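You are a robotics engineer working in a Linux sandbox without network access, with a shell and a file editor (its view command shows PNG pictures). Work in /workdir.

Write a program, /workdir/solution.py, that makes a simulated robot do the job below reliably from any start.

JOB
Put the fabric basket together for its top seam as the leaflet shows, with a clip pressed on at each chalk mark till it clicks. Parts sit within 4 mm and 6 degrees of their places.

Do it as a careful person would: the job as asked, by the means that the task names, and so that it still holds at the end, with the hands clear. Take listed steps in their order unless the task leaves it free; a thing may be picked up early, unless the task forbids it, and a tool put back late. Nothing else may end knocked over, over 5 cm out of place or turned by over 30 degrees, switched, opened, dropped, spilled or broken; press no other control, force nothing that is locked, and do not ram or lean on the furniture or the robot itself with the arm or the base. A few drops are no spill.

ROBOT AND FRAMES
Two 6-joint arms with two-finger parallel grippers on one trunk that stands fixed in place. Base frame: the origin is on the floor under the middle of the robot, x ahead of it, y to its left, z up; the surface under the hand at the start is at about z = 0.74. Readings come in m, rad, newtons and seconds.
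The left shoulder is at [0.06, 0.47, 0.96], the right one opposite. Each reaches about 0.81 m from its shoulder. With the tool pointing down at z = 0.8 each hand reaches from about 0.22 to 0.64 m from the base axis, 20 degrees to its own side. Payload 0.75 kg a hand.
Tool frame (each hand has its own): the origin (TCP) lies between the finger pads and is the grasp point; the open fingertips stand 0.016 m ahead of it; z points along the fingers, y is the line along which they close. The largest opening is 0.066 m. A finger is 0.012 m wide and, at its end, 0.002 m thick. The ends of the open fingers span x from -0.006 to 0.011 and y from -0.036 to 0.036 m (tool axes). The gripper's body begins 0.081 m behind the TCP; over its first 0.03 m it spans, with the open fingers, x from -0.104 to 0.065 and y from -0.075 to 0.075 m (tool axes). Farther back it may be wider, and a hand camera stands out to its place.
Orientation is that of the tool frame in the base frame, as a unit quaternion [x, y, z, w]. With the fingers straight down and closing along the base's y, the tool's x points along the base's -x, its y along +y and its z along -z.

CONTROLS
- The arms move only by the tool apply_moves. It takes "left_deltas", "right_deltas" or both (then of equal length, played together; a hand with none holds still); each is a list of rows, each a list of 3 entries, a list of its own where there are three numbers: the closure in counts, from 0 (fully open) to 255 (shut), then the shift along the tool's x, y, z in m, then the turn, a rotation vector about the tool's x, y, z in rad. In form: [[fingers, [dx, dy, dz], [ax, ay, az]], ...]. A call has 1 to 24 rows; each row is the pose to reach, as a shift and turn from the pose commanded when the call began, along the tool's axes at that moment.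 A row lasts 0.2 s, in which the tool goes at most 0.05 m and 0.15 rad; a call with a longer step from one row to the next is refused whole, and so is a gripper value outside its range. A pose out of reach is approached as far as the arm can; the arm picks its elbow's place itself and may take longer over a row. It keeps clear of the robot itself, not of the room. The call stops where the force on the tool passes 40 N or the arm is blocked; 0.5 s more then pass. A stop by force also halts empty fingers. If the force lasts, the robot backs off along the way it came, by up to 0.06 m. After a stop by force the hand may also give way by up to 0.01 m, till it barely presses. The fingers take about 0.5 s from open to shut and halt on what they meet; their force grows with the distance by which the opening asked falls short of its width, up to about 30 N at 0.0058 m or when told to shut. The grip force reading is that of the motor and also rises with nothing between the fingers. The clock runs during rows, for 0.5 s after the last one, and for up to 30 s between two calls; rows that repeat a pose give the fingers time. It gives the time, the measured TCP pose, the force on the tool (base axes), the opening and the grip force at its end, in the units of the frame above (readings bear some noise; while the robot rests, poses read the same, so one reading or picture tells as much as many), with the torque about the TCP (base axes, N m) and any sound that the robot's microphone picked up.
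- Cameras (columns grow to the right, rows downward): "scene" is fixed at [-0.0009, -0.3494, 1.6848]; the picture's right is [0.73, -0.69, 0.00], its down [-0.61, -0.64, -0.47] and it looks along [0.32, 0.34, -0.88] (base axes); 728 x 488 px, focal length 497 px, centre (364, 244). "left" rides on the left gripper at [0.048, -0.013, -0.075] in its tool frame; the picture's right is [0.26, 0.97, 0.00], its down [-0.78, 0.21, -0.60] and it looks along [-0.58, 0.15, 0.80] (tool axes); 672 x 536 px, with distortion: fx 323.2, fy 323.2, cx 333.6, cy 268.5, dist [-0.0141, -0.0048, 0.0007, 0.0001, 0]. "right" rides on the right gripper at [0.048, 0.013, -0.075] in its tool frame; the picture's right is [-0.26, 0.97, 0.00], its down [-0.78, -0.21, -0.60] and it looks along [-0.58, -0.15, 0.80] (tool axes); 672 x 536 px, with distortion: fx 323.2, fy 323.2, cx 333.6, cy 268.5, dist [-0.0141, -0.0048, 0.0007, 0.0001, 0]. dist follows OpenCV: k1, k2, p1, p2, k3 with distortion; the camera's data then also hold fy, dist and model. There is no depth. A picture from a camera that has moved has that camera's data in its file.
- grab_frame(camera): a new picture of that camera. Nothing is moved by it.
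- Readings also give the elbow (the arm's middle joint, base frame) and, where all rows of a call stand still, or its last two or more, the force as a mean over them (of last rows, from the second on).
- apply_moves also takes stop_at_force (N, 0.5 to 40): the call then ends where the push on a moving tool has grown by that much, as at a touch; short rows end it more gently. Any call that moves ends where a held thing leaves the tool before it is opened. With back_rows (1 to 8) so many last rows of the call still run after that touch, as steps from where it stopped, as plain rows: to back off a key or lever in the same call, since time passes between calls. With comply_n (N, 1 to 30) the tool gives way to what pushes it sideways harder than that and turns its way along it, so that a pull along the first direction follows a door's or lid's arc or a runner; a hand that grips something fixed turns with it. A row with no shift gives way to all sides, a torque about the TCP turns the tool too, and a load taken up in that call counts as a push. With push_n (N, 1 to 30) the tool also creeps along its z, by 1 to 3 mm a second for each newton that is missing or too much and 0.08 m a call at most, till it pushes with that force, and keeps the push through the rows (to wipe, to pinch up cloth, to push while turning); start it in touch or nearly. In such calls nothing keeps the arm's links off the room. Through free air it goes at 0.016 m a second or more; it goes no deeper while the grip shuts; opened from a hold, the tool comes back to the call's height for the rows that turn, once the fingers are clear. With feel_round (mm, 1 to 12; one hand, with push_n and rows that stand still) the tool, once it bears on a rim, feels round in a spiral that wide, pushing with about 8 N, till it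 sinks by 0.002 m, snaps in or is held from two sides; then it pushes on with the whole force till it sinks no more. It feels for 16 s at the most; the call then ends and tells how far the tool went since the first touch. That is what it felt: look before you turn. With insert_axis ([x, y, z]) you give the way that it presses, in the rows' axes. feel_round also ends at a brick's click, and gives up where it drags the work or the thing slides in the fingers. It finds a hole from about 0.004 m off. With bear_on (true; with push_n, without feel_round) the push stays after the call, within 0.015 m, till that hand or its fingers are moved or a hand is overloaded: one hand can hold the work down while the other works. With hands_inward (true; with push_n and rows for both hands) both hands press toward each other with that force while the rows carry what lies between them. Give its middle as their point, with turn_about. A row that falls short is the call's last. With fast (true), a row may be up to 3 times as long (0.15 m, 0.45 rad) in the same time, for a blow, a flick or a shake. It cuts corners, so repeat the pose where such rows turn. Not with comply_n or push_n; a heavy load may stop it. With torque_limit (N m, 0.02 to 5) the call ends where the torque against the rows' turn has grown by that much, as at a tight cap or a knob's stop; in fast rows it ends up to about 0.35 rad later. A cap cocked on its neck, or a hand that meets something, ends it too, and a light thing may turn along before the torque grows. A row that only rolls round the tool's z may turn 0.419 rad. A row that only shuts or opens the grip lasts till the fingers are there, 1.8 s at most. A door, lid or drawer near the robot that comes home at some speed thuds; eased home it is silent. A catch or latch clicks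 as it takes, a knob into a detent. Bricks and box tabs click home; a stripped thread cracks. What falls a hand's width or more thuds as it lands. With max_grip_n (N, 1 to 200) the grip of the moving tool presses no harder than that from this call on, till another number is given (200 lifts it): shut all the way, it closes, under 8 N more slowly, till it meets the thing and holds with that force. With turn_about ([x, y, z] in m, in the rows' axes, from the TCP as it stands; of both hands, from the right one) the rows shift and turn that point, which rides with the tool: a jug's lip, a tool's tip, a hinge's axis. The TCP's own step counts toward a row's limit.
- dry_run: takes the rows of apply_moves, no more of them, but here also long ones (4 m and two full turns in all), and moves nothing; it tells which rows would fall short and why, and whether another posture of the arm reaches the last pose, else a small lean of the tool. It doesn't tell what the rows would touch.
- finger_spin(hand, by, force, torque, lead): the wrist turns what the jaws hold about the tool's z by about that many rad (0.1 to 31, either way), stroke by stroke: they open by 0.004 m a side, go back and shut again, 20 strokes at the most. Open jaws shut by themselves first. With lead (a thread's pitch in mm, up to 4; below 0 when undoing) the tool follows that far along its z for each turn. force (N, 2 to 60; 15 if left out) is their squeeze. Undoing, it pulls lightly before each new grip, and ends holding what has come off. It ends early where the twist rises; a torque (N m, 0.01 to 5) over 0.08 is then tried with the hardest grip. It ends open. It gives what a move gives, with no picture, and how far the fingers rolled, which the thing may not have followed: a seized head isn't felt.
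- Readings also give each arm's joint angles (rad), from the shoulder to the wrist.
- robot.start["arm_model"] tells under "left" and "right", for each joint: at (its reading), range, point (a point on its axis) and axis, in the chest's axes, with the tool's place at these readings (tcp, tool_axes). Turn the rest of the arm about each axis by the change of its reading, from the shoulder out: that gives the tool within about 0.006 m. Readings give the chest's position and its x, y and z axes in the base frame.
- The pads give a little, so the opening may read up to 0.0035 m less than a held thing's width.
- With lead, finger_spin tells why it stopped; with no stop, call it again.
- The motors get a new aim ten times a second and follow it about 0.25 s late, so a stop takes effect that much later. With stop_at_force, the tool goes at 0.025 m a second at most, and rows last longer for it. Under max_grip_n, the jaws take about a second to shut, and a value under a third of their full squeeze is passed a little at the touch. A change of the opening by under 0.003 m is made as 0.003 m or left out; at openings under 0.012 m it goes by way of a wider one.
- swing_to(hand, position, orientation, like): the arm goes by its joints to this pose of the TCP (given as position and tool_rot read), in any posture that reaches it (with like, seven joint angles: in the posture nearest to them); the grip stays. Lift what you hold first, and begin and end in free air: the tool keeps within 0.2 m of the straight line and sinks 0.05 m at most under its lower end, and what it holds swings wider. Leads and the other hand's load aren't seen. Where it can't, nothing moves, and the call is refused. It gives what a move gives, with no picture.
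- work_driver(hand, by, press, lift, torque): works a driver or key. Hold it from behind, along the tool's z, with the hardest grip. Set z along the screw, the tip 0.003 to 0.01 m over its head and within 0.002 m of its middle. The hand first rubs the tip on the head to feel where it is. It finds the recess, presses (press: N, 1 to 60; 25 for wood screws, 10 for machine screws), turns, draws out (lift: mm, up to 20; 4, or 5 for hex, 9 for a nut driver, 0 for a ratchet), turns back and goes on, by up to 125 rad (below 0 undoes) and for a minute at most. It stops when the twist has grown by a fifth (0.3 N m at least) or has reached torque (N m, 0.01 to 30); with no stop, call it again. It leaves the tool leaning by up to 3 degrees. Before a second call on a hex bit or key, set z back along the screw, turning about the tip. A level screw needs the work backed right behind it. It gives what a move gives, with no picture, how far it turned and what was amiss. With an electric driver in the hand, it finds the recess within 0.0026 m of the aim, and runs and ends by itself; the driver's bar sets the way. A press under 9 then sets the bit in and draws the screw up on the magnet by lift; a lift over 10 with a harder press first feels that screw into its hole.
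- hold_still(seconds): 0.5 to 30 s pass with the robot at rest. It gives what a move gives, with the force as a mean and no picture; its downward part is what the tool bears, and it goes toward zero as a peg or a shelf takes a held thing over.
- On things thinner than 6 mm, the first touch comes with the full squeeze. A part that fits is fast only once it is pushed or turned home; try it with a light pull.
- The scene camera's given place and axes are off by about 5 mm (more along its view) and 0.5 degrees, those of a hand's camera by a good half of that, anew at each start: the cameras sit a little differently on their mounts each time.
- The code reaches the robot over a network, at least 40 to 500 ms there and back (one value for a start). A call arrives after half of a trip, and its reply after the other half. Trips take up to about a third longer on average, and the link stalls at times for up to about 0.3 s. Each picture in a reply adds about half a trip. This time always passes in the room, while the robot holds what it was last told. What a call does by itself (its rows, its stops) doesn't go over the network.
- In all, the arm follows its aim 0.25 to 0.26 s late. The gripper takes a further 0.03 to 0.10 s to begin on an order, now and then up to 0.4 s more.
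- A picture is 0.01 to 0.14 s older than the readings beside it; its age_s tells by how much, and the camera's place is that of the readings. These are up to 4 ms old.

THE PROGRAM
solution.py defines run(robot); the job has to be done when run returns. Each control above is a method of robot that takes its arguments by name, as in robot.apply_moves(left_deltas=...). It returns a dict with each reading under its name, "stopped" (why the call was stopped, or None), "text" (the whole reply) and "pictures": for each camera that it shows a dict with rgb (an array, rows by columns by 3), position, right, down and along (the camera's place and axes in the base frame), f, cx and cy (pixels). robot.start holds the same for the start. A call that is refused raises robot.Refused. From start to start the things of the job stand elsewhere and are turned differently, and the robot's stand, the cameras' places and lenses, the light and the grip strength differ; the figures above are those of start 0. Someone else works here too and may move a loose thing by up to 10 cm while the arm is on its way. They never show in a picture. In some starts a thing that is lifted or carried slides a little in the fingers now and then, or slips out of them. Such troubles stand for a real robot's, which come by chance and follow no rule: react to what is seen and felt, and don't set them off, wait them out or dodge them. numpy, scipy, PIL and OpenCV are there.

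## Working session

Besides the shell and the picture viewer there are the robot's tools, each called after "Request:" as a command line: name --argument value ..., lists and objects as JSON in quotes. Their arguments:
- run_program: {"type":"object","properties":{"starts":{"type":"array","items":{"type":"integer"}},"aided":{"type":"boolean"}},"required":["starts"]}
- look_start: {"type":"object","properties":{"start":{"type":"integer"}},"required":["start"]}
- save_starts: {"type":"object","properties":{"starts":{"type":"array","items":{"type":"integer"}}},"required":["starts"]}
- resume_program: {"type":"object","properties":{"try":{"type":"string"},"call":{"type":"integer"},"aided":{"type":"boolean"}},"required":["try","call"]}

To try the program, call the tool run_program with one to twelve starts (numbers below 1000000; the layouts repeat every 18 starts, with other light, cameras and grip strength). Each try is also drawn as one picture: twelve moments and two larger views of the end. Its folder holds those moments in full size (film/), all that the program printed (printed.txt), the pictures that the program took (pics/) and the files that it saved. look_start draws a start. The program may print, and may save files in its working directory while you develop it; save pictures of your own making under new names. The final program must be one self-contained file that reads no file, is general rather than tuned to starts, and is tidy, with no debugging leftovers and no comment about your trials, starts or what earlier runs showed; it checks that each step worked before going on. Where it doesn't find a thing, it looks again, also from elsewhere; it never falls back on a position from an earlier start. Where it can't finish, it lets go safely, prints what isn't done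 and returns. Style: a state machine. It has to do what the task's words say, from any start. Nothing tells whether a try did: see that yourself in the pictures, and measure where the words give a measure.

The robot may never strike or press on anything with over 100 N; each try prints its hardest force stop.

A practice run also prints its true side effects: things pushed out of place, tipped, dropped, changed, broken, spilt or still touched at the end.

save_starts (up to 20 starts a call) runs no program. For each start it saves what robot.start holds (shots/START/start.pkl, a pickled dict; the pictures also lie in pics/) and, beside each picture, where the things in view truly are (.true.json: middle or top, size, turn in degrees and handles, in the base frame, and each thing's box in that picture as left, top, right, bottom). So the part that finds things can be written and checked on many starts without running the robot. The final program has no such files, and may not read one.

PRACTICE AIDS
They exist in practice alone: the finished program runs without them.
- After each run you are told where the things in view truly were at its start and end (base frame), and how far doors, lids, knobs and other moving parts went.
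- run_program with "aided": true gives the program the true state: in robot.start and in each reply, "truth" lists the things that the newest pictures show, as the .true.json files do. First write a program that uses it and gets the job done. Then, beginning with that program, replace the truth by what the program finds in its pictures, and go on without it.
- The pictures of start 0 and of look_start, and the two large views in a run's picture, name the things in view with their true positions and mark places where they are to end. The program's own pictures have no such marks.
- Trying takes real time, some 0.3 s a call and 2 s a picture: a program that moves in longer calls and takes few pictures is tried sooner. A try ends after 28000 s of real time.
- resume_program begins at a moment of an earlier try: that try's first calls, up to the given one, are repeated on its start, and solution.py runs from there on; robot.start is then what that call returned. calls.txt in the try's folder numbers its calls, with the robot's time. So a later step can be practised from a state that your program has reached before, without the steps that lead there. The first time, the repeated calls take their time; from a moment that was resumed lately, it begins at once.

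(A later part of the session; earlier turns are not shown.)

```bash
cd /workdir && cat src/f_clips.py && sed -n 1,330p src/g_job.py
```

```text
# ---------------------------------------------------------------- clips

CLIP_MIDDLE = np.array([0, 0, 0.018])
ATTITUDES = {'upright': Pose(), 'on its side': Pose([-0.018, 0, 0.007], ry(rad(90))),
             'on a leg': Pose([0, 0.018, 0.0113], rx(rad(99))), 'on its head': Pose([0, 0, 0.033], rx(np.pi))}


def green_spots(shot):
    """The places of green blobs that have about the size of a clip."""
    _, _, stats, middles = cv2.connectedComponentsWithStats((shot.colour('green') > 0.6).astype(np.uint8))
    spots = shot.on_level(middles[1:], TABLE + 0.021)
    area = stats[1:, 4] * (1000 * np.linalg.norm(spots - shot.camera.p, axis=1) / shot.f[0]) ** 2
    return spots[(area > 70) & (area < 2500)]


class Clip:
    """A loose clip: its attitude, and the level frame that it rests on."""

    def __init__(self, attitude, base, share=1.0):
        self.attitude, self.base, self.share = attitude, base, share

    @property
    def pose(self):
        return self.base * ATTITUDES[self.attitude]

    @property
    def middle(self):
        return self.pose(CLIP_MIDDLE)


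def floor_misfit(points, levels, rack):
    """For places and the levels that a clip would rest on there: 0 where the rack allows that, else 1."""
    x, y, _ = rack.inv()(points).T
    out = np.maximum(np.abs(x), np.abs(y)) - 0.1425
    astride = (np.abs(x[:, None] - np.array(CLIP_RAILS) / 1000).min(1) < 0.005) & (np.abs(y) < 0.125)
    return 1.0 - np.select([levels == TABLE, levels == BOARD], [out > -0.003, out < 0.006], astride)


def match_clip(shots, spot, rack, others, reach=0.016):
    """The clip near a spot, from its silhouettes in some pictures."""
    point = np.r_[spot[:2], TABLE + 0.02]
    kinds = [(name, yaw) for name in ATTITUDES for yaw in rad(np.arange(0, 360 if 'its side' in name or 'leg' in name else 180, 15))]
    levels = np.repeat([TABLE, BOARD, RAIL], len(lattice(reach, 0.001)))
    shifts = np.tile(lattice(reach, 0.001), (3, 1)) + (levels - BOARD)[:, None] * UP
    poses = [Clip(name, flat(*point[:2], BOARD, yaw)).pose for name, yaw in kinds]
    patches = [Patch(shot, point, 1.2, others) for shot in shots]
    scores = sum(patch.scores(CLIP, poses, shifts, 1) for patch in patches)
    scores -= 25 * len(shots) * floor_misfit(point + shifts, levels, rack)
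    found = []
    for i in np.argsort(-scores.max(1))[:6]:
        base = flat(*point[:2], BOARD, kinds[i][1]).shifted(shifts[scores[i].argmax()])
        each = [refine_clip(shot, Clip(kinds[i][0], base), others, 0.0025, 9) for shot in shots]
        each[-1].share = np.mean([clip.share for clip in each])
        yaw = np.mean([wrap(clip.base.yaw - base.yaw) for clip in each]) + base.yaw
        found.append(Clip(kinds[i][0], flat(*each[-1].base.p, yaw), each[-1].share))
    log('      match', [(c.attitude, round(np.degrees(c.base.yaw)), round(c.base.p[2] * 1000 - 740), round(float(c.share), 2)) for c in found])  #D
    return max(found, key=lambda clip: clip.share)


def refine_clip(shot, clip, others, reach, swing):
    """A clip's place and turn from one picture, within reach (m) and swing (degrees) of what is known."""
    patch = Patch(shot, clip.middle, 2, others)
    poses = [Clip(clip.attitude, clip.base * flat(0, 0, 0, a)).pose for a in rad(np.arange(-swing, swing + 1, 3))]
    pose, _ = best_match([patch], CLIP, poses, lattice(reach, 0.0005))
    return Clip(clip.attitude, pose * ATTITUDES[clip.attitude].inv(), patch.overlap(CLIP, pose))


def held_clip(shot, tool, held):
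    """Where a clip sits between the pads, which let it slide and turn only in their plane."""
    guess = tool * held
    middle, angles = guess(CLIP_MIDDLE), np.arange(-32, 33, 4)
    shifts = lattice(0.009, 0.00075, tool.R[:, 0], tool.R[:, 2])
    patch = Patch(shot, middle, 2)
    pose, _ = best_match([patch], CLIP, [guess.turned(turn(rad(a) * tool.R[:, 1]), middle) for a in angles], shifts,
                         bonus=-1500 * np.linalg.norm(shifts, axis=1) - 0.6 * np.abs(angles)[:, None])
    fit = fit_outline(shot, CLIP, pose, (0.001, 0.001, 0.001, 0.02, 0.02, 0.01), (3,), pivot=CLIP_MIDDLE)
    fit.share = patch.overlap(CLIP, fit.pose)
    return fit


FINGERTIP = np.array([0.003, 0, 0.016])


def clip_grip(closing, lean):
    """A tool pose in a clip's frame. closing 0 or 180: across its legs; lean 0: from over its head (degrees)."""
    R = rz(rad(closing)) @ ry(rad(lean)) @ DOWN
    if closing % 180:
        aim = [0, 0, 0.025] + 0.002 * R[:, 2]
    else:
        aim = [0, 0, 0.0255] if abs(lean) <= 20 else [0, 0, 0.014] + 0.002 * R[:, 2]
    return Pose(aim - R @ FINGERTIP, R)


CLIP_GRIPS = [clip_grip(closing, lean) for closing in (0, 180, 90, 270)
              for lean in (range(-115, 116, 5) if closing % 180 else range(-180, 180, 5))]


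def slope(tool):
    """How far (degrees) the fingers are from pointing straight down."""
    return 180 - np.degrees(tool.tilt)


# ---------------------------------------------------------------- the job

PARKED = {'left': Pose([0.26, 0.42, 1.02], DOWN), 'right': Pose([0.28, -0.40, 1.02], DOWN)}
HALF_TURN = flat(0, 0, 0, np.pi)
FLIPS = (Pose(), HALF_TURN)
AJAR = 0.026


class Part:
    """A big thing that is searched by its colour: its model, outer size, level and the least share of a good fit."""

    def __init__(self, name, model, colour, size, level, need):
        self.name, self.model, self.colour, self.size, self.level, self.need = name, model, colour, size, level, need


SHELL_PART = Part('shell', SHELL, 'deep red', (0.19, 0.14, 0.1), TABLE, 0.72)
LINED_PART = Part('shell', LINED, 'deep red', (0.19, 0.14, 0.1), TABLE, 0.6)
BASKET_PART = Part('shell', BASKET, 'deep red', (0.19, 0.14, 0.1), TABLE, 0.6)
LINING_PART = Part('lining', LINING, 'stripes', (0.18, 0.13, 0.096), MAT, 0.72)
PAD_PART = Part('pad', PAD, 'deep red', (0.167, 0.117, 0.004), MAT, 0.75)
RACK_PART = Part('rack', RACK, 'felt', (0.28, 0.28, 0.008), TABLE, 0.58)


def pinch(point, yaw, tilt):
    """A tool pose on an upright wall that runs along yaw; the camera is ahead and the fingers lean ahead by tilt."""
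    return Pose(point, rz(yaw) @ ry(-tilt) @ rz(np.pi) @ DOWN)


def wall_grips(half_x, half_y, z, tilts):
    """Grips on the middle of a box's walls."""
    return [pinch(rz(a) @ [r, 0, 0] + [0, 0, z], a + b, rad(t)) for t in tilts
            for a, r in zip(rad([0, 180, 90, 270]), (half_x, half_x, half_y, half_y)) for b in rad([90, -90])]


def upright(pose, level=None):
    return flat(*pose.p[:2], pose.p[2] if level is None else level, pose.yaw)


class Insert:
    """The lining or the pad: its grips, its level at home, and the shell before and after it went in."""

    def __init__(self, part, grips, home, before, after):
        self.name, self.part, self.grips, self.home, self.before, self.after = part.name, part, grips, home, before, after


class Sheet:
    """A stiffener or handle: where it waits in the rack, and its wall and final level in the basket."""

    def __init__(self, name, model, length, height, slot, along, wall, level):
        self.name, self.model, self.length, self.height, self.wall, self.level = name, model, length, height, wall, level
        self.in_rack = flat(slot / 1000, along, 0.008, np.pi / 2)
        self.home = wall.shifted(0, 0, level)
        self.corner = Pose([length / 2, 0, 0])


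def inserts():
    tab_grips = [pinch([0, 0, 0.03], a, rad(t)) for t in (0, 10, -10, 20, -20, 28, -28) for a in (0, np.pi)]
    return [Insert(LINING_PART, wall_grips(0.0873, 0.0623, 0.088, (0, 12, -12, 24, -24, 35, -35)), 0.004, SHELL_PART, LINED_PART),
            Insert(PAD_PART, tab_grips, 0.007, LINED_PART, BASKET_PART)]


def sheets():
    long_walls = [flat(0, s * 0.06525, 0) for s in (1, -1)]
    short_walls = [flat(s * 0.09025, 0, 0, np.pi / 2) for s in (1, -1)]
    return ([Sheet('long stiffener', LONG_CARD, 0.154, 0.092, x, 0.062, w, 0.004) for x, w in zip(SLOTS[1:], long_walls)]
            + [Sheet('short stiffener', SHORT_CARD, 0.104, 0.058, x, -0.09, w, 0.004) for x, w in zip(SLOTS[1:], short_walls)]
            + [Sheet('handle', HANDLE, 0.104, 0.102, SLOTS[0], y, w, 0.062) for y, w in zip((-0.072, 0.072), short_walls)])


class Scene:
    """What is known of the things on the table, and what is still to be done."""

    def __init__(self):
        self.place = {'shell': flat(0.45, 0.05, TABLE), 'lining': flat(0.5, 0.38, MAT),
                      'pad': flat(0.38, 0.38, MAT), 'rack': flat(0.44, -0.23, TABLE)}
        self.inserts, self.sheets = inserts(), sheets()
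        self.seats = [flat(x / 1000, s * 0.0655, RIM - 0.019) for s in (-1, 1) for x in MARKS]
        self.fitted, self.spots, self.arms = [], [], []
        self.surveyed = self.on_bench = False

    def fittings(self, basket):
        return [(model, basket * pose) for model, pose in self.fitted]

    def waiting(self):
        return [(sheet.model, self.place['rack'] * sheet.in_rack) for sheet in self.sheets]

    def obstacles(self, arm, but=None):
        """The things that an arm has to keep clear of, without its load and the clip at the spot `but`."""
        rack, basket = self.place['rack'], self.place['shell']
        things = [(RACK, rack), (MAT_BULK, flat(0.45, 0.38, TABLE))]
        if self.sheets:
            things.append((STREWN_BULK, rack))
        things += [(HAND_BULK, other.now) for other in self.arms if other is not arm]
        things += self.waiting()[arm.load in (LONG_CARD, SHORT_CARD, HANDLE):]
        things += [(SPOT_BULK, flat(*p[:2], TABLE)) for p in self.spots if p is not but]
        if not self.surveyed:
            return things + [(MAT_BULK, flat(0.45, y, TABLE + 0.01)) for y in (-0.3, 0.05)]
        if arm.load is not BASKET:
            bulks = {HANDLE: HANDLE_BULK, CLIP: CLIP_BULK}
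            things += [(BASKET_BULK, basket)] + [(bulks[m], pose) for m, pose in self.fittings(basket) if m in bulks]
        return things + [(SIDE_WALL, flat(*rack.p))]

    def undone(self):
        return [x.name for x in self.inserts + self.sheets] + ['clip'] * len(self.seats)


class Job:
    """The states of the job are the methods that return the name of the next state."""

    def __init__(self, robot):
        self.scene = Scene()
        self.left, self.right = self.scene.arms = [Arm(robot, side, self.scene) for side in ('left', 'right')]
        self.place = self.scene.place
        self.source = self.target = self.bench = self.failed = None
        self.setbacks = 0

    # ------------------------------------------------------------ finding and grasping

    def locate(self, arm, part, distance=0.25, swing=0, slant=25):
        """Fits a standing part where it was last seen; else searches around, also from other sides."""
        guess = upright(self.place[part.name], part.level)
        spread = (0.01, 0.01, 0.004, 0.015, 0.015, 0.06) if len(arm.sightings) > 2 else (0.02, 0.02, 0.015, 0.05, 0.05, 0.1)
        aim, far = guess.p, distance

        def fit_from(pose):
            others = self.scene.fittings(pose) if part is BASKET_PART else []
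            others += [(a.load, a.now * a.held) for a in self.scene.arms if a.load]
            return fit_outline(shot, part.model, pose, spread, (25, 12, 5), others)

        for attempt in range(8):
            shot = arm.look_at(aim * [1, 1, 0] + [0, 0, part.level + part.size[2] / 2], far, swing, slant)
            fit = fit_from(guess)
            if fit.share < part.need:
                starts = [p * flat(0, 0, 0, a) for p in search_box([shot], part.colour, part.size, part.level, aim, 0.22)
                          for a in (0, -0.15, 0.15)]
                period = np.pi / 2 if part is RACK_PART else np.pi
                starts = [flat(*p.p, guess.yaw + wrap(p.yaw - guess.yaw, period)) for p in starts]
                fit = max((fit_from(p) for p in starts), key=lambda f: f.share * (f.count > 50))
            log('  locate', part.name, attempt, f'{fit.share:.2f}', fit.count, pp(fit.pose))  #D
            draw(shot, [fit], part.name)  #D
            if fit.share >= part.need and fit.count > 50:
                guess, self.place[part.name] = upright(fit.pose, part.level), upright(fit.pose)
                if far == distance and np.linalg.norm((guess.p - aim)[:2]) < 0.04:
                    return shot, fit.pose
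                aim, far = guess.p, distance
            else:
                swing += (50, -100)[attempt % 2]
                aim, far = guess.p + 0.08 * (attempt > 1) * rz(2.1 * attempt)[0], 0.38
        raise Setback(f'the {part.name} is not found')

    def calibrate(self, arm, part, views):
        """Learns the arm's joint offsets from several views of one part."""
        name = len(arm.sightings)
        for distance, swing, slant in views:
            before = self.place[part.name]
            shot, pose = self.locate(arm, part, distance, swing, slant)
            if pose.apart(before)[0] > (0.012 if len(arm.sightings) > 2 else 0.035):
                name = len(arm.sightings)
            pose = arm.learn(shot, pose, part.level, part.size[2], name)
            self.place[part.name] = upright(pose, part.level)
            log('  learn', pp(pose), np.degrees(arm.offset))  #D

    def grasp(self, arm, model, pose, hold, thickness, rise=0.03):
        """Closes the open hand on a part and checks the opening."""
        arm.arrive(pose * hold, rise=rise)
        self.source = arm.goal
        arm.fingers(0)
        arm.load, arm.held = model, arm.now.inv() * pose
        log('  grasp', pv(hold), pv(arm.held * hold), arm.gap)  #D
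        if not max(0.0006, thickness - 0.0035) < arm.gap < thickness + 0.002:
            arm.fingers(0.035)
            raise Setback('the grip has missed')

    def pick_up(self, arm, part, pose, hold, thickness):
        """Goes over a big part, looks whether it still stands there and lifts it."""
        arm.fingers(0.036)
        arm.travel(arm.raised(pose * hold, (pose * hold).p[2] + 0.055))
        shot = arm.look()
        fit = fit_outline(shot, part.model, pose, (0.003, 0.003, 0.002, 0.008, 0.008, 0.02), (12, 5), pivot=hold.p)
        log('  before', f'{fit.share:.2f}', fit.count, pv(pose.inv() * fit.pose))  #D
        draw(shot, [fit], 'before')  #D
        if fit.share < 0.5:
            raise Setback(f'the {part.name} is no longer there')
        self.grasp(arm, part.model, upright(fit.pose).shifted(fit.pose(hold.p) - upright(fit.pose)(hold.p)), hold, thickness)
        arm.rise(0.03)

    def in_hand(self, arm, shot, play=(0.002, 0.002, 0.03), others=()):
        """Fits the held part. play: how far it may have slid along and across the pads, and turned between them."""
        spread = np.array([play[0], play[1], play[0], 0.008, play[2], 0.008])
        axes = (arm.held.R.T ** 2)
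        fit = fit_outline(shot, arm.load, arm.now * arm.held, np.r_[axes @ spread[:3], axes @ spread[3:]], (14, 6), others,
                          pivot=arm.held.inv().p)
        log('  in hand', f'{fit.share:.2f}', fit.count, pv((arm.now * arm.held).inv() * fit.pose))  #D
        return fit

    def basket_in(self, shot, arm, part=BASKET_PART):
        """Refits the basket in a picture from close above it."""
        before = self.place['shell']
        others = self.scene.fittings(before) + [(arm.load, arm.now * arm.held)] * (arm.load is not None)
        fit = fit_outline(shot, part.model, upright(before), (0.004, 0.004, 0.002, 0.008, 0.008, 0.02), (10, 5), others)
        log('  basket', f'{fit.share:.2f}', fit.count, pv(before.inv() * fit.pose))  #D
        if fit.share < 0.5 or fit.count < 25:
            draw(shot, [fit], 'lost')  #D
            raise Setback('the basket is not where it was')
        self.place['shell'] = fit.pose
        return fit

    def let_sink(self, arm):
        """Lets go of a part that slides home by itself, and feels that it has left the fingers."""
        load, held = arm.load, arm.held
        arm.fingers(AJAR)
        arm.fingers(0)
        if arm.gap > 0.0006:
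            arm.load, arm.held = load, held
            raise Blocked('it does not sink in')
        arm.fingers(AJAR)

    def withdraw(self, arm):
        arm.rise(0.05, 0.015)
        arm.fingers(OPEN)

    def park(self, arm):
        if arm.goal.apart(PARKED[arm.side])[0] > 0.02:
            arm.travel(PARKED[arm.side])

    def next_step(self):
        self.setbacks, scene = 0, self.scene
        if scene.inserts:
            return 'take_insert'
        if not scene.on_bench:
            return 'choose_bench'
        return 'take_sheet' if scene.sheets else 'take_clip' if scene.seats else 'finish'

    # ------------------------------------------------------------ states: lining and pad

    def survey(self):
        self.calibrate(self.right, RACK_PART, ((0.33, -30, 25), (0.3, 50, 30), (0.3, -90, 25), (0.26, -10, 45)))
        self.park(self.right)
        self.calibrate(self.left, SHELL_PART, ((0.3, 0, 30), (0.27, 60, 25), (0.27, -50, 25), (0.24, 20, 45)))
        self.scene.surveyed = True
        return self.next_step()

    def take_insert(self):
        arm, insert, shell = self.left, self.scene.inserts[0], self.place['shell']
        self.park(self.right)
        arm.fingers(OPEN)
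        pose = upright(self.locate(arm, insert.part, 0.24)[1])

        def merit(option):
            start, end = pose * option[0], shell * option[1] * option[0]
            room = arm.leeway(start, start.shifted(0, 0, 0.06), end, end.shifted(0, 0, 0.125))
            return min(room, 0.2) - 0.003 * slope(start) + 0.2 * end.p[1] - 10 * (room < 0)

        hold, self.target = max(((h, f) for h in insert.grips for f in FLIPS), key=merit)
        self.pick_up(arm, insert.part, pose, hold, 0.0025 if insert.part is LINING_PART else 0.004)
        return 'put_insert'

    def watch_insert(self, insert):
        """The right hand's camera sees how the part in the left hand really hangs over the shell."""
        arm, shell = self.left, self.place['shell']
        carried = arm.now * arm.held
        shot, seen = self.locate(self.right, insert.before, 0.36, -10, 55)
        fits = [fit_outline(shot, arm.load, guess, (0.004, 0.004, 0.003, 0.02, 0.02, 0.02), (16, 6), [(insert.before.model, seen)],
                            pivot=arm.held.inv().p) for guess in (seen * shell.inv() * carried, carried)]
        fit = max(fits, key=lambda f: f.count)
        relative = upright(seen).inv() * fit.pose
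        log('  watch', f'{fit.share:.2f}', fit.count, pv((shell.inv() * carried).inv() * relative), pv(relative))  #D
        draw(shot, [fit], 'watch')  #D
        self.place['shell'] = shell
        return relative

    def put_insert(self):
        arm, insert = self.left, self.scene.inserts[0]

        def tool(height):
            return (self.place['shell'] * self.target).shifted(0, 0, height) * arm.held.inv()

        arm.travel(tool(0.125), 0.025)
        arm.arrive(tool(0.108), arm.held.p)
        self.watch_insert(insert)
        arm.sink(tool(0.087))
        walls = [(SHELL_BULK, self.place['shell'])]
        release = next(z for z in np.arange(insert.home + 0.004, 0.1, 0.001) if clearance(tool(z), AJAR, walls) > 0.003)
        arm.sink(tool(release), step=0.005, stop_at_force=14)
        if insert.part is LINING_PART:
            self.let_sink(arm)
        arm.fingers(AJAR)
        arm.line(arm.raised(arm.goal, TABLE + 0.15), step=0.015)
        arm.fingers(OPEN)
        return 'check_insert'

    def check_insert(self):
        insert = self.scene.inserts[0]
        shot, shell = self.locate(self.left, insert.after, 0.24, slant=15)
        home = shell.shifted(0, 0, insert.home)
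        fit = fit_outline(shot, insert.part.model, home, (0.002, 0.002, 0.005, 0.03, 0.03, 0.02), (10, 5), [(insert.before.model, shell)])
        log('  check', f'{fit.share:.2f}', fit.count, pv(home.inv() * fit.pose))  #D
        draw(shot, [fit], 'check')  #D
        self.scene.inserts.pop(0)
        return self.next_step()

    # ------------------------------------------------------------ states: the basket goes beside the rack

    def choose_bench(self):
        arm, rack = self.right, self.place['rack']
        self.park(self.left)
        arm.fingers(OPEN)
        self.see_clips(rack([-0.03, -0.2, 0.02]), 0.3, 0)
        xs = np.arange(max(0.42, rack.p[0] - 0.07), 0.515, 0.005)
        benches = [flat(x, rack.p[1] - 0.262, TABLE) for x in xs]

        def in_way(bench):
            return [p for p in self.scene.spots if (np.abs(bench.inv()(p)[:2]) < [0.125, 0.097]).all()]

        self.bench = min(benches, key=lambda b: len(in_way(b)) + abs(b.p[0] - 0.46))
        blocking = in_way(self.bench)
        log('  bench', pp(self.bench), np.array(blocking) * 1000)  #D
        self.scene.spots.sort(key=lambda p: not any(p is b for b in blocking))
        return 'take_clip' if blocking else 'take_basket'

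    def take_basket(self):
        arm = self.right
        arm.fingers(OPEN)
        basket = upright(self.locate(arm, BASKET_PART, 0.25, slant=40)[1])
        wall = [(SIDE_WALL, flat(*self.place['rack'].p))]

        def merit(option):
            start, end = basket * option[0], self.bench * option[1] * option[0]
```

```bash
cd /workdir && sed -n 330,700p src/g_job.py
```

```text
            start, end = basket * option[0], self.bench * option[1] * option[0]
            room = arm.leeway(start, start.shifted(0, 0, 0.06), end, end.shifted(0, 0, 0.135))
            return min(room, 0.2) - 0.003 * slope(start) - 10 * (room < 0 or clearance(end, 0.04, wall) < 0.01)

        grips = wall_grips(0.0905, 0.0655, 0.09, (0, 12, -12, 20, -20, 28, -28, 35, -35, 42, -42))
        hold, self.target = max(((h, f) for h in grips for f in FLIPS), key=merit)
        self.pick_up(arm, BASKET_PART, basket, hold, 0.009)
        return 'put_basket'

    def put_basket(self):
        arm, target = self.right, self.bench * self.target
        arm.travel(target.shifted(0, 0, 0.03) * arm.held.inv(), 0.025)
        shot = arm.look()
        fit = self.in_hand(arm, shot, (0.003, 0.002, 0.05))
        draw(shot, [fit], 'held')  #D
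        if fit.share > 0.6:
            arm.held = arm.now.inv() * fit.pose
        arm.line(target.shifted(0, 0, -0.002) * arm.held.inv(), step=0.004)
        arm.fingers(0.036)
        self.withdraw(arm)
        self.place['shell'] = upright(target, TABLE) * (HALF_TURN if target.R[0, 0] < 0 else Pose())
        self.scene.on_bench = True
        self.calibrate(arm, BASKET_PART, ((0.24, 0, 25), (0.22, 80, 25), (0.22, -80, 25)))
        return self.next_step()

    # ------------------------------------------------------------ states: stiffeners and handles

    def sheet_plan(self, sheet, pose):
        """A grip from which the camera sees the sheet's leading corner, and the way round in the wall to go with it."""
        arm, options = self.right, []
        obstacles = [(SIDE_WALL, flat(*self.place['rack'].p))]
        for tilt in (0, 10, 20, 28, 35):
            lead = 0.036 + 0.0028 * tilt * (sheet.height + 0.085) / 0.177
            along = -0.004 if sheet.model is HANDLE else max(sheet.length / 2 - lead, 0.02 - sheet.length / 2)
            hold = pinch([along, 0, sheet.height - 0.003], 0, rad(tilt))
            for start in (pose, pose * HALF_TURN):
                for wall in (sheet.wall, sheet.wall * HALF_TURN):
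                    end = self.place['shell'] * wall * Pose([0, 0, RIM]) * hold
                    room = arm.leeway(start * hold, (start * hold).shifted(0, 0, 0.035), end, end.shifted(0, 0, 0.03))
                    if room > -0.04 and clearance(end, AJAR, obstacles) > 0:
                        options.append((min(room, 0.25) - 0.004 * tilt, start, hold, wall))
        if not options:
            raise Blocked(f'the {sheet.name} is out of reach')
        return max(options, key=lambda option: option[0])[1:]

    def take_sheet(self):
        arm, sheet = self.right, self.scene.sheets[0]
        arm.fingers(OPEN)
        if self.setbacks:
            self.locate(arm, RACK_PART, 0.3)
        shot = arm.look_at((self.place['rack'] * sheet.in_rack)([0, 0, 0.6 * sheet.height]), 0.23, 20 * (self.setbacks % 3), 35)
        rack = fit_outline(shot, RACK, self.place['rack'], (0.004, 0.004, 0.002, 0.006, 0.006, 0.02), (12, 5), self.scene.waiting())
        log('  rack', f'{rack.share:.2f}', rack.count, pv(self.place['rack'].inv() * rack.pose))  #D
        self.place['rack'] = upright(rack.pose, TABLE)
        slot = rack.pose * sheet.in_rack
        fit = fit_outline(shot, sheet.model, slot, (0.006, 0.001, 0.001, 0.03, 0.005, 0.006), (16, 6),
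                          self.scene.waiting()[1:] + [(RACK, rack.pose)], pivot=(0, 0, 0.01))
        log('  sheet', f'{fit.share:.2f}', fit.count, pv(slot.inv() * fit.pose))  #D
        draw(shot, [rack, fit], 'sheet')  #D
        if rack.share < 0.45 or fit.share < 0.45:
            raise Setback(f'the {sheet.name} is not in its slot')
        pose, hold, self.target = self.sheet_plan(sheet, upright(slot * Pose(slot.inv()(fit.pose([0, 0, 0.01])) * [1, 0.5, 0])))
        arm.fingers(0.03)
        arm.travel(arm.raised(pose * hold, (pose * hold).p[2] + 0.04))
        self.grasp(arm, sheet.model, pose, hold, 0.002)
        got = arm.held.inv()
        arm.held = Pose(got.p * [1, 0, 1], ry(turn_of(got.R @ hold.R.T)[1]) @ hold.R).inv()
        arm.rise(0.035, 0.006)
        log('      lifted', (arm.now.p - arm.goal.p) * 1000, arm.force)  #D
        return 'put_sheet'

    def put_sheet(self):
        arm, sheet = self.right, self.scene.sheets[0]
        tilt = np.degrees(0.009 / sheet.length)
        aside, twist = ((0, 0), (0, 0), (0.7, 0), (-0.7, 0), (0, 0.6), (0, -0.6))[self.setbacks % 6]

        def tool(back, height, tilt, out=0.0):
            wall = self.place['shell'] * self.target
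            corner = Pose([sheet.length / 2 - back, aside / 1000 + out, RIM + height], rz(rad(twist)) @ ry(rad(tilt)))
            return wall * corner * sheet.corner.inv() * arm.held.inv()

        def misses():
            shot = arm.look()
            basket = self.basket_in(shot, arm)
            fit = self.in_hand(arm, shot, (0.001, 0.0003, 0.015), [(BASKET, basket.pose)])  #D
            draw(shot, [fit, basket], 'over')  #D
            ends = ((basket.pose * self.target).inv() * arm.now * arm.held)([[x, 0, 0] for x in (sheet.length / 2, -sheet.length / 2)])
            log('   ends', (ends - [[sheet.length / 2, 0, RIM], [-sheet.length / 2, 0, RIM]]).ravel() * 1000, arm.force)  #D
            return ends[:, 1] - aside / 1000 + [0, sheet.length * rad(twist)]

        if self.setbacks:
            arm.travel(tool(0.003, 0.06, tilt))
            self.basket_in(arm.look(), arm)
        outward = np.sign(self.target.R[:, 1] @ self.target.p)
        out = next(d for d in (0.035 * outward, 0.025 * outward, -0.03 * outward)
                   if arm.leeway(tool(0.003, 0.025, tilt, d)) > 0 and arm.room(tool(0.003, 0.025, tilt, d), self.scene.obstacles(arm)) > 0)
        arm.travel(tool(0.003, 0.025, tilt, out), 0.03)
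        shot = arm.look()
        basket = self.basket_in(shot, arm)
        fit = self.in_hand(arm, shot, (0.002, 0.0004, 0.025), [(BASKET, basket.pose)])
        draw(shot, [fit, basket], 'held')  #D
        if fit.share > 0.5:
            arm.held = arm.now.inv() * fit.pose
        for _ in range(5):
            across = np.diag([0.3, 1, 0.3]) @ (self.place['shell'] * self.target).R.T
            arm.arrive(tool(0.003, 0.003, tilt), (arm.held * sheet.corner).p, 0.0004, across, 0.018, 4)
            if (np.abs(misses()) < [0.0005, 0.001]).all():
                break
        arm.sink(arm.goal.shifted(0, 0, -0.0075), step=0.0015)
        misses()
        arm.sink(tool(0.0005, -0.005, tilt), tool(0.0005, -0.016, tilt))
        misses()  #D
        lowest = RIM - sheet.level - 0.002
        walls = [(SHELL_BULK, self.place['shell'])]
        depth = next(d for d in np.arange(lowest, 0, -0.001) if clearance(tool(0, -d, 0), AJAR, walls) > 0.003)
        arm.sink(tool(0, -min(depth, 0.024), 0), tool(0, -depth, 0), step=0.004)
        if sheet.model is not HANDLE:
            self.let_sink(arm)
        arm.fingers(AJAR)
        self.withdraw(arm)
        return 'check_sheet'

    def check_sheet(self):
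        arm, sheet = self.right, self.scene.sheets[0]
        if sheet.model is HANDLE:
            basket = self.place['shell']
            home = basket * sheet.home
            shot = arm.look_at(home([0, 0, 0.05]), 0.22, 0, 45)
            basket = self.basket_in(shot, arm).pose
            home = basket * sheet.home
            fit = fit_outline(shot, HANDLE, home, (0.002, 0.0005, 0.004, 0.03, 0.05, 0.005), (14, 6), [(BASKET, basket)], pivot=(0, 0, 0.03))
            log('  check', f'{fit.share:.2f}', fit.count, pv(home.inv() * fit.pose))  #D
            draw(shot, [fit], 'check')  #D
        tell('stiff', 'handle', 'shell')  #D
        self.scene.fitted.append((sheet.model, sheet.home))
        self.scene.sheets.pop(0)
        self.scene.spots.clear()
        return self.next_step()

    # ------------------------------------------------------------ states: clips

    def see_clips(self, point, distance, swing):
        """Looks at a part of the table and notes the loose clips there."""
        scene, shot = self.scene, self.right.look_at(point, distance, swing, 15)
        fast = np.array([pose(CLIP_MIDDLE) for model, pose in scene.fittings(self.place['shell']) if model is CLIP] + [[0, 0, 0]])
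        for spot in green_spots(shot):
            x, y, _ = self.place['rack'].inv()(spot)
            on_rim = np.linalg.norm(np.cross(fast - shot.camera.p, unit(spot - shot.camera.p)), axis=1).min() < 0.022
            if -0.25 < x < 0.17 and -0.43 < y < 0.4 and not on_rim and shot.sample(shot.free, shot.project(spot[None]))[0]:
                if all(np.linalg.norm(spot - p) > 0.018 for p in scene.spots):
                    scene.spots.append(spot)
        log('  spots', np.round(np.array(scene.spots).reshape(-1, 3)[:, :2] * 1000).tolist())  #D
        draw(shot, [], 'spots')  #D

    def find_clips(self):
        scene, rack = self.scene, self.place['rack']
        self.right.fingers(OPEN)
        self.locate(self.right, RACK_PART, 0.3)
        scene.spots.clear()
        for x, y in ((-0.07, 0.13), (-0.07, -0.1), (-0.1, -0.3), (0.06, 0.2), (0.06, -0.05), (0.0, -0.27)):
            self.see_clips(rack([x, y, 0.02]), 0.28, 40 * (self.setbacks % 3))
            if len(scene.spots) >= len(scene.seats):
                break
        if not scene.spots:
            raise Setback('no loose clip is found')
        scene.spots.sort(key=lambda p: np.linalg.norm(p - self.place['shell'].p))
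        return 'take_clip' if scene.on_bench else 'choose_bench'

    def can_grip(self, tool, obstacles):
        arm = self.right
        return (abs(tool.R[2, 1]) < 0.2 and slope(tool) < 56 and arm.leeway(tool, tool.shifted(0, 0, 0.03)) > 0.03
                and clearance(tool, AJAR, obstacles) > 0)

    def seat_for(self, hold, obstacles):
        """The next seat, the way round that suits a grip best; none for a grip that can't press the clip on."""
        if abs(hold.R[1, 1]) < 0.9 or slope(hold) > 28 or not self.scene.on_bench:
            return None
        seats = [self.scene.seats[0] * flip for flip in FLIPS]
        tools = [self.place['shell'] * seat * hold for seat in seats]
        merits = [min(self.right.leeway(tool, tool.shifted(0, 0, 0.045)) / 10, clearance(tool, AJAR, obstacles) + 0.003) for tool in tools]
        return seats[np.argmax(merits)] if max(merits) > 0 else None

    def free_places(self, near):
        """Places on the table and the rack where a clip can be put down, the best first."""
        rack, basket = self.place['rack'], self.place['shell']
        table = [(x, y, 0) for x in np.arange(-0.15, 0.06, 0.025) for y in (0.185, 0.21, -0.185, -0.22, -0.26, -0.3)]
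        lanes = [(x, y, 0.008) for x in (-0.078, -0.02) for y in np.arange(-0.1, 0.11, 0.025)]
        places = [p for p in rack(table + lanes) if all(np.linalg.norm((p - q)[:2]) > 0.04 for q in self.scene.spots if q is not near)
                  and all((np.abs(b.inv()(p)[:2]) > [0.13, 0.105]).any() for b in (basket, self.bench))]
        return sorted(places, key=lambda p: np.linalg.norm((p - near)[:2]) + 20 * (p[2] - TABLE) + 3 * max(0, rack.p[0] - 0.12 - p[0]))

    def rest_for(self, hold, attitude, obstacles, near):
        """A pose in which a clip in this grip can be put down, and from which it can be taken on."""
        turns = [ATTITUDES[attitude] * flip for flip in FLIPS]
        turns = [t for t in turns if abs((t * hold).R[2, 1]) < 0.2 and slope(t * hold) < 56]
        onward = [g for g in CLIP_GRIPS if round(slope(g)) == (0 if attitude == 'upright' else 45)
                  and (attitude != 'upright' or abs(g.R[1, 1]) > 0.9)]
        for place in self.free_places(near)[:25] if turns else ():
            poses = [flat(*place, yaw) * t for yaw in rad(np.arange(0, 360, 15)) for t in turns]
            for pose in sorted(poses, key=lambda p: -self.right.leeway(p * hold))[:10]:
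                if self.can_grip(pose * hold, obstacles) and any(self.can_grip(pose * g, obstacles) for g in onward):
                    return pose
        return None

    def take_clip(self):
        arm, scene, rack = self.right, self.scene, self.place['rack']
        if not scene.spots:
            return 'find_clips'
        spot = scene.spots[0]
        scene.spots.append(scene.spots.pop(0))
        arm.fingers(OPEN)
        shots = [arm.look_at(spot, 0.15, swing + 30 * (self.setbacks % 3), 45) for swing in (-40, 40)]
        hiding = [(RACK, rack), (BASKET_BULK, self.place['shell'])]
        clip = match_clip(shots, spot, rack, hiding)
        for shot in shots: draw(shot, [], 'clip')  #D
        log('  clip', clip.attitude, pp(clip.base), f'{clip.share:.2f}')  #D
        if clip.share < 0.6:
            scene.spots.pop()
            raise Setback('there is no clip at this spot')
        spot[:2] = clip.middle[:2]
        obstacles = scene.obstacles(arm, spot)
        grips = [g for g in CLIP_GRIPS if self.can_grip(clip.pose * g, obstacles)]
        grips.sort(key=lambda g: max(slope(clip.pose * g), slope(g) - 7) + 100 * max(0, 0.15 - arm.leeway(clip.pose * g)))
        hold = next((g for g in grips if slope(g) < 21 and self.seat_for(g, obstacles)), None)
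        for attitude in ('upright', 'on its side', 'on a leg'):
            hold = hold or next((g for g in grips if self.rest_for(g, attitude, obstacles, spot)), None)
        if hold is None:
            raise Setback('there is no room to take this clip')
        log('  grip', len(grips), pv(hold), round(slope(clip.pose * hold)), round(slope(hold)))  #D
        arm.fingers(AJAR)
        arm.travel((clip.pose * hold).shifted(0, 0, 0.028))
        shot = arm.look()
        clip = refine_clip(shot, clip, hiding, 0.006, 0)
        log('  before', pp(clip.base), f'{clip.share:.2f}')  #D
        draw(shot, [], 'before')  #D
        if clip.share < 0.55:
            raise Setback('the clip is no longer there')
        width = 0.014 if abs(hold.R[0, 1]) > 0.9 else 0.012 if slope(hold) < 21 else 0.016
        self.grasp(arm, CLIP, clip.pose, hold, width, 0.022)
        arm.held = hold.inv()
        scene.spots.pop()
        arm.rise(0.028, 0.006)
        return 'carry_clip'

    def see_held_clip(self, shot):
        arm = self.right
        fit = held_clip(shot, arm.now, arm.held)
        log('  in hand', f'{fit.share:.2f}', fit.count, pv((arm.now * arm.held).inv() * fit.pose))  #D
        if fit.share < 0.5:
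            draw(shot, [fit], 'lost')  #D
            raise Setback('the clip does not sit in the hand as it should')
        arm.held = arm.now.inv() * fit.pose
        return fit

    def carry_clip(self):
        arm, obstacles = self.right, self.scene.obstacles(self.right)
        shot = arm.look()
        fit = self.see_held_clip(shot)
        draw(shot, [fit], 'held')  #D
        hold = arm.held.inv()
        self.target = self.seat_for(hold, obstacles)
        if self.target:
            return 'press_clip'
        for attitude in ('upright', 'on its side', 'on a leg'):
            self.target = self.target or self.rest_for(hold, attitude, obstacles, arm.now.p)
        if not self.target:
            raise Setback('there is no room to put this clip down')
        return 'rest_clip'

    def rest_clip(self):
        arm = self.right
        log('  rest', pp(self.target), round(slope(self.target * arm.held.inv())))  #D
        arm.travel(self.target.shifted(0, 0, 0.025) * arm.held.inv())
        shot = arm.look()
        fit = self.see_held_clip(shot)
        draw(shot, [fit], 'held')  #D
        arm.arrive(self.target.shifted(0, 0, 0.005) * arm.held.inv(), arm.held.p, 0.0015)
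        arm.line(self.target.shifted(0, 0, -0.0005) * arm.held.inv(), step=0.0015)
        log('      down', (arm.now.p - arm.goal.p) * 1000, arm.force)  #D
        arm.fingers(0.032)
        arm.rise(0.035, 0.006)
        self.scene.spots.insert(0, np.r_[self.target(CLIP_MIDDLE)[:2], TABLE + 0.021])
        return 'take_clip' if self.scene.on_bench else 'choose_bench'

    def press_clip(self):
        arm, scene = self.right, self.scene

        def tool(height):
            return (self.place['shell'] * self.target).shifted(0, 0, height) * arm.held.inv()

        arm.travel(tool(0.043))
        for _ in range(5):
            shot = arm.look()
            fit = self.see_held_clip(shot)
            basket = self.basket_in(shot, arm)
            draw(shot, [fit, basket], 'over')  #D
            miss = (self.place['shell'] * self.target).inv() * arm.now * arm.held
            log('   miss', pv(miss))  #D
            if (np.abs(miss.p - [0, 0, 0.023]) < [0.0013, 0.001, 0.003]).all() and miss.apart(Pose())[1] < 0.04:
                break
            arm.arrive(tool(0.023), arm.held.p, 0.0008)
        else:
            raise Setback('the clip does not come over its mark')
        arm.sink(tool(0.012), step=0.003)
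        arm.line(tool(-0.001), step=0.003)
        log('      down', (arm.now.p - arm.goal.p) * 1000, arm.force)  #D
        for force in (14, 21, 27):
            arm.press(0.6 * force, 0.85 * force, force, force)
            log('      press', force, (arm.now.p - arm.goal.p) * 1000, arm.force, arm.heard)  #D
            if 'snap' in arm.heard:
                break
        else:
            arm.press(15, 5, 0)
            raise Setback('the clip has not clicked')
        scene.fitted.append((CLIP, scene.seats.pop(0)))
        arm.press(0.5 * force, 0.2 * force, 0)
        arm.fingers(AJAR)
        arm.rise(0.035)
        return self.next_step()

    # ------------------------------------------------------------ states: setbacks and the end

    def recover(self):
        """Backs off, then tries the failed step again, from its pick if the part has been lost."""
        for arm in self.scene.arms:
            if not arm.holding:
                arm.fingers(max(AJAR, arm.gap))
            if arm.goal.p[2] < 1.0:
                arm.rise(0.03)
        if self.failed in LOST and not any(arm.holding for arm in self.scene.arms):
            return LOST[self.failed]
        return self.failed

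    def finish(self):
        for arm in self.scene.arms:
            arm.fingers(OPEN)
            self.park(arm)
        tell('clip', 'shell')  #D
        return None

    def give_up(self):
        print('Not done:', ', '.join(self.scene.undone()))
        return None


LOST = {'put_insert': 'take_insert', 'put_basket': 'take_basket', 'put_sheet': 'take_sheet',
        'carry_clip': 'find_clips', 'rest_clip': 'find_clips', 'press_clip': 'find_clips'}


def run(robot):
    job, state = dev_job(robot)  #D
    while state:
        checkpoint(job, state)  #D
        try:
            state = getattr(job, state)()
        except (Setback, robot.Refused) as trouble:
            print(f'Setback in {state}: {trouble}')
            log(f'SETBACK in {state}: {trouble}')  #D
            job.setbacks += 1
            if state != 'recover':
                job.failed = state
            state = 'recover' if job.setbacks < 4 else 'give_up'
```

```bash
cd /workdir && cat dev/xlib.py dev/mk.py dev/lib.py dev/mont.py; nproc; free -g; df -h /workdir | tail -1
```

```text
import pickle, time
np.set_printoptions(precision=2, suppress=True, linewidth=200)
def pp(T): return f"{T.p*1000} yaw {np.degrees(T.yaw):.1f} lean {np.degrees(T.R[:2,2])}"
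def pv(T): return f"{T.p*1000} rot {np.degrees(turn_of(T.R))}"
class Counting:
    def __init__(s, robot, n=0): s.r, s.n, s.start, s.Refused, s.last = robot, n, robot.start, robot.Refused, robot.start
    def __getattr__(s, k):
        f = getattr(s.r, k)
        def g(**a):
            s.n += 1; r = f(**a); s.last = r if 'time_s' in r else s.last
            if 'truth' in r and r.get('pictures'): DEV['truth'] = r['truth']
            if r.get('stopped') or r.get('heard'): log('   ##', r.get('stopped'), r.get('heard'))
            return r
        return g
DEV = {'robot': None, 'truth': [], 'n': 0, 'log': None}
def log(*a):
    if DEV['log'] is None: DEV['log'] = open('log.txt', 'w')
    print(f"[{DEV['robot'].n if DEV['robot'] else 0}]", *a, file=DEV['log'], flush=True)
def draw(shot, fits, name, k=1.5):
    im = cv2.resize(np.clip(shot.rgb[:, :, ::-1], 0, 255).astype(np.uint8), None, fx=k, fy=k, interpolation=cv2.INTER_CUBIC)
    for f in fits:
        if not hasattr(f, 'debug'): continue
        for a, g in zip(f.debug[0], f.debug[2]):
            cv2.circle(im, tuple(((a + 0.5) * k * 16 - 8).astype(int).tolist()), 16, (0, 255, 0) if g else (255, 0, 255), -1, cv2.LINE_AA, 4)
    n = DEV['robot'].n if DEV['robot'] else 0
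    cv2.imwrite(f'd{n:04d}_{name}.jpg', im)
    d = dict(shot.__dict__, camera=(shot.camera.p, shot.camera.R), read=None, maps={}, rgb=cv2.imencode('.png', np.clip(shot.rgb, 0, 255).astype(np.uint8))[1], free=cv2.imencode('.png', shot.free.astype(np.uint8))[1])
    d = {k: v for k, v in d.items() if not isinstance(v, Pose)}
    pickle.dump((d, [(f.pose.p, f.pose.R) for f in fits]), open(f'd{n:04d}_{name}.pkl', 'wb'))
def tell(*names):
    for t in DEV['truth']:
        if any(n in t['name'] for n in names): log('   TRUE', t['name'], t['centre'], t['yaw'], t['tilt'], t['foot_top_z'])
def freeze(x):
    if isinstance(x, Scene) and DEV.get('in_scene'): return ('@s',)
    for k, v in globals().items():
        if v is x and k.isupper() and not isinstance(x, (int, float, str, bool, type(None), tuple, np.ndarray)): return ('@g', k)
    if isinstance(x, Counting): return ('@r',)
    if isinstance(x, Shot): return None
    if type(x) is dict: return ('@d', [(freeze(k), freeze(v)) for k, v in x.items()])
    if type(x) in (list, tuple): return ('@l' if type(x) is list else '@t', [freeze(v) for v in x])
    if type(x).__name__ in globals() and hasattr(x, '__dict__') and type(x).__module__ == Pose.__module__: return ('@o', type(x).__name__, {k: freeze(v) for k, v in x.__dict__.items() if k not in ('reply', 'debug')})
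    return x
def thaw(x):
    if type(x) is not tuple: return x
    if x[0] == '@g': return globals()[x[1]]
    if x[0] == '@r': return DEV['robot']
    if x[0] == '@s': return None
    if x[0] == '@d': return {thaw(k): thaw(v) for k, v in x[1]}
    if x[0] in ('@l', '@t'): return (list if x[0] == '@l' else tuple)(thaw(v) for v in x[1])
    o = object.__new__(globals()[x[1]]); o.__dict__.update({k: thaw(v) for k, v in x[2].items()}); return o
def checkpoint(job, state):
    log('STATE', state, f"t={DEV['robot'].last.get('time_s',0):.0f}")
    pickle.dump(DEV.get('moves'), open('moves.pkl', 'wb'))
    DEV['in_scene'] = True; sc = freeze({k: v for k, v in job.scene.__dict__.items() if k != 'arms'})
    pickle.dump(((freeze(job), sc), state), open(f"c{DEV['robot'].n:04d}_{state}.ck", 'wb'))
RESUME = None
def dev_job(robot):
    if not RESUME:
        DEV['robot'] = Counting(robot); return Job(DEV['robot']), 'survey'
    DEV['robot'] = Counting(robot, RESUME[1]); j, state = pickle.loads(RESUME[0]); job = thaw(j[0])
    job.scene = object.__new__(Scene); job.scene.__dict__.update(thaw(j[1])); job.scene.arms = [job.left, job.right]; job.left.scene = job.right.scene = job.scene; job.place = job.scene.place
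    for a in (job.left, job.right): a.take(robot.start)
    return job, RESUME[2] or state
#!/usr/bin/env python3
"""mk.py [final] | [resume RUN CALL [STATE]] [extra.py]"""
import sys, glob, re, ast
a=sys.argv[1:]; src=''.join(open(f).read() for f in sorted(glob.glob('/workdir/src/*.py')))
if a[:1]==['final']:
    src=''.join(l for l in src.splitlines(True) if not l.rstrip().endswith('#D'))
else:
    src+=open('/workdir/dev/xlib.py').read()
    for f in a:
        if f.endswith('.py'): src+=open(f).read()
    a=[x for x in a if not x.endswith('.py')]
    if a[:1]==['resume']:
        f=sorted(glob.glob(f'/workdir/runs/{a[1]}/c{int(a[2]):04d}_*.ck'))[0]; print(f)
        src+=f"\nRESUME=({open(f,'rb').read()!r},{int(a[2])},{(a[3] if len(a)>3 else None)!r})\n"
ast.parse(src); open('/workdir/solution.py','w').write(src); print(src.count('\n'),'lines')
import json, glob, pickle, sys, os, time
for _f in sorted(glob.glob('/workdir/src/*.py')): exec(compile(open(_f).read(), _f, 'exec'))
np.set_printoptions(precision=2, suppress=True, linewidth=220)
sys.path.insert(0,'/workdir/dev')
from mont import mont
def load(f):
    p = json.load(open(f.replace('.png', '.json'))); p['rgb'] = cv2.imread(f)[:, :, ::-1].copy(); return p
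def draw(shot, fit, k=2, crop=True, pad=25):
    im = cv2.resize(shot.rgb[:, :, ::-1].astype(np.uint8), None, fx=k, fy=k, interpolation=cv2.INTER_CUBIC)
    fits = fit if isinstance(fit, list) else [fit]; allp=[]
    for f in fits:
        if not hasattr(f, 'debug'): continue
        now, goal, good = f.debug[:3]; allp.append(now)
        for a, g in zip(now, good):
            cv2.circle(im, tuple(((a + 0.5) * k * 16 - 8).astype(int).tolist()), 18, (0, 255, 0) if g else (255, 0, 255), -1, cv2.LINE_AA, 4)
    if crop and allp:
        now=np.vstack(allp); lo = np.maximum((now.min(0) - pad) * k, 0).astype(int); hi = ((now.max(0) + pad) * k).astype(int)
        im = im[lo[1]:hi[1], lo[0]:hi[0]]
    return im
def tile(ims, out='/workdir/v/a.png', cols=3, size=(620,500), rot=True):
    o=[]
    for i in ims:
        s=min(size[0]/i.shape[1],size[1]/i.shape[0]); o.append(cv2.resize(i,None,fx=s,fy=s,interpolation=cv2.INTER_AREA if s<1 else cv2.INTER_CUBIC))
    mont(o,out,cols,1.0,rot)
def things(s):
    T={}
    for c in ['scene','left','right']:
        for t in json.load(open(f'/workdir/shots/{s}/pics/000_{c}.true.json'))['things']: T[(t['name'],tuple(t['centre']))]=t
    return list(T.values())
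def true_pose(t): return flat(t['centre'][0],t['centre'][1],t['foot_top_z'][0],rad(t['yaw']))
def pp(T): return f"{T.p*1000} yaw {np.degrees(T.yaw):.1f} lean {np.degrees(T.R[:2,2])}"
def mounted(f, side, mt, gap=0.066):
    p=load(f); sh=Shot(p); tool=sh.read*camera_mount(side).inv(); sh.camera=tool*mt; hide_fingers(sh,tool,gap); return sh
def best_fit(shot,model,T,prior=(0.015,)*3+(0.04,)*3,others=()):
    return fit_outline(shot,model,T,prior,(30,14,6),others=others)
def refine(make,x,steps,shots,its=3):
    x=np.array(x,float)
    def cost(x,keep=False):
        m=make(*x); c=[]
        for s in shots:
            f=fit_outline(s[0],m,s[1],(0.03,)*3+(0.1,)*3,reaches=())
            c.append(np.mean(np.minimum(f.debug[4]**2,2.5)))
            if keep: s[1]=f.pose
        return np.mean(c)
    cost(x,True); c0=cost(x,True); print(c0)
    for it in range(its):
        for i,st in enumerate(steps):
            if not st: continue
            e=np.eye(len(x))[i]*st; a,b=cost(x-e),cost(x+e); cur=a+b-2*c0
            t=np.clip((a-b)/(2*cur),-2,2) if cur>0 else np.sign(a-b)
            c=cost(x+t*e)
            if c<c0: x=x+t*e; c0=c
        c0=cost(x,True); print(x,c0,flush=True)
    return x
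def undraw(f):
    d,P=pickle.load(open(f,'rb')); sh=Shot.__new__(Shot); sh.__dict__=d; sh.rgb,sh.free=[(cv2.imdecode(x,-1) if x.ndim==1 else x).astype(np.float32) for x in (sh.rgb,sh.free)]; sh.camera=Pose(*d['camera'])
    return sh,[Pose(*p) for p in P]
def rectify(shot,T,xr,yr,z,k=16,plane='xy',grid=5):
    xs=np.arange(xr[0],xr[1],1/k); ys=np.arange(yr[1],yr[0],-1/k); X,Y=np.meshgrid(xs,ys); Z=np.full_like(X,z)
    P=np.stack({'xy':[X,Y,Z],'xz':[X,Z,Y],'yz':[Z,X,Y]}[plane],-1)/1000
    at=shot.project(T(P)).astype(np.float32)
    im=cv2.remap(shot.rgb[:,:,::-1].astype(np.uint8),at,None,cv2.INTER_CUBIC); im=((im/255.)**0.75*255).astype(np.uint8)
    for x in range(int(np.ceil(xr[0])),int(xr[1])):
        u=int((x-xr[0])*k); cv2.line(im,(u,0),(u,12 if x%grid==0 else 5),(0,255,255))
        if x%grid==0: cv2.putText(im,str(x),(u-10,26),0,0.4,(0,255,255)); 
    for y in range(int(np.ceil(yr[0])),int(yr[1])):
        v=int((yr[1]-y)*k); cv2.line(im,(0,v),(12 if y%grid==0 else 5,v),(0,255,255))
        if y%grid==0: cv2.putText(im,str(y),(14,v+4),0,0.4,(0,255,255))
    for x in range(int(np.ceil(xr[0])),int(xr[1])):
        for y in range(int(np.ceil(yr[0])),int(yr[1])):
            if x%grid==0 and y%grid==0: cv2.circle(im,(int((x-xr[0])*k),int((yr[1]-y)*k)),1,(0,255,255),-1)
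    return im

OFF={'right':rad([0,-0.24,0.82,-1.88,0.15,-1.91]),'left':rad([0,0.2,-0.3,-1.4,-1.24,-0.45])}
def calibrated(f,gap=0.066):
    side='left' if 'left' in f else 'right'
    mt=Pose(*pickle.load(open('/workdir/dev/mount.pkl','rb'))[0,side])
    sh=Shot(load(f)); tool=sh.read*camera_mount(side).inv(); tool=pose_at(side,joints_for(side,tool)+OFF[side]); sh.camera=tool*mt; hide_fingers(sh,tool,gap); return sh

def log(*a): print(*a)
def pv(T): return f"{T.p*1000} rot {np.degrees(turn_of(T.R))}"
def scatter(x,y,c=None,title='',size=(420,300),xr=None,yr=None):
    im=np.full((size[1],size[0],3),255,np.uint8); xr=xr or (min(x),max(x)); yr=yr or (min(y),max(y))
    f=lambda a,b:(int(30+(a-xr[0])/(xr[1]-xr[0]+1e-12)*(size[0]-40)),int(size[1]-20-(b-yr[0])/(yr[1]-yr[0]+1e-12)*(size[1]-40)))
    for r,ax in ((xr,0),(yr,1)):
        st=10**np.floor(np.log10((r[1]-r[0])/2.5+1e-12)); st*=[k for k in (1,2,5,10) if (r[1]-r[0])/(st*k)<9][0]
        for v in np.arange(np.ceil(r[0]/st)*st,r[1],st):
            a,b=(f(v,yr[0]),f(v,yr[1])) if ax==0 else (f(xr[0],v),f(xr[1],v)); cv2.line(im,a,b,(120,)*3 if abs(v)<1e-9 else (225,)*3); cv2.putText(im,f'{v:g}'[:6],(a[0]-8,a[1]+14) if ax==0 else (0,a[1]+4),0,0.35,(0,0,0))
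    c=np.zeros(len(x)) if c is None else np.array(c,float); col=cv2.applyColorMap((255*(c-c.min())/(np.ptp(c)+1e-12)).astype(np.uint8)[:,None],cv2.COLORMAP_JET)[:,0]
    for a,b,k in zip(x,y,col): cv2.circle(im,f(a,b),2,(k*0.85).tolist(),-1)
    cv2.putText(im,title,(40,14),0,0.45,(0,0,0)); return im
import cv2,sys,numpy as np
def mont(fs,out,cols=2,scale=1.0,rot=True,label=True,crop=None):
    ims=[]
    for f in fs:
        i=cv2.imread(f) if isinstance(f,str) else f
        if crop: i=i[crop[1]:crop[3],crop[0]:crop[2]]
        if rot and not (isinstance(f,str) and 'scene' in f): i=cv2.rotate(i,cv2.ROTATE_180)
        i=cv2.resize(i,None,fx=scale,fy=scale,interpolation=cv2.INTER_CUBIC if scale>1 else cv2.INTER_AREA)
        if label and isinstance(f,str): cv2.putText(i,f.split('/')[-1][:-4],(5,18),0,0.55,(0,255,255),2)
        ims.append(i)
    H=max(i.shape[0] for i in ims);W=max(i.shape[1] for i in ims)
    rows=(len(ims)+cols-1)//cols
    M=np.zeros((H*rows,W*cols,3),np.uint8)
    for k,i in enumerate(ims): M[k//cols*H:k//cols*H+i.shape[0],k%cols*W:k%cols*W+i.shape[1]]=i
    cv2.imwrite(out,M)
if __name__=='__main__':
    import argparse
    a=argparse.ArgumentParser();a.add_argument('fs',nargs='+');a.add_argument('-c',type=int,default=2);a.add_argument('-s',type=float,default=1);a.add_argument('-o',default='v/a.png');a.add_argument('-n',action='store_true');a.add_argument('--crop',default=None)
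    a=a.parse_args();mont(a.fs,a.o,a.c,a.s,not a.n,crop=[int(x) for x in a.crop.split(',')] if a.crop else None)
2
               total        used        free      shared  buff/cache   available
Mem:               3           0           3           0           0           3
Swap:              0           0           0
/dev/vda        252G  2.4G   79G   3% /
```

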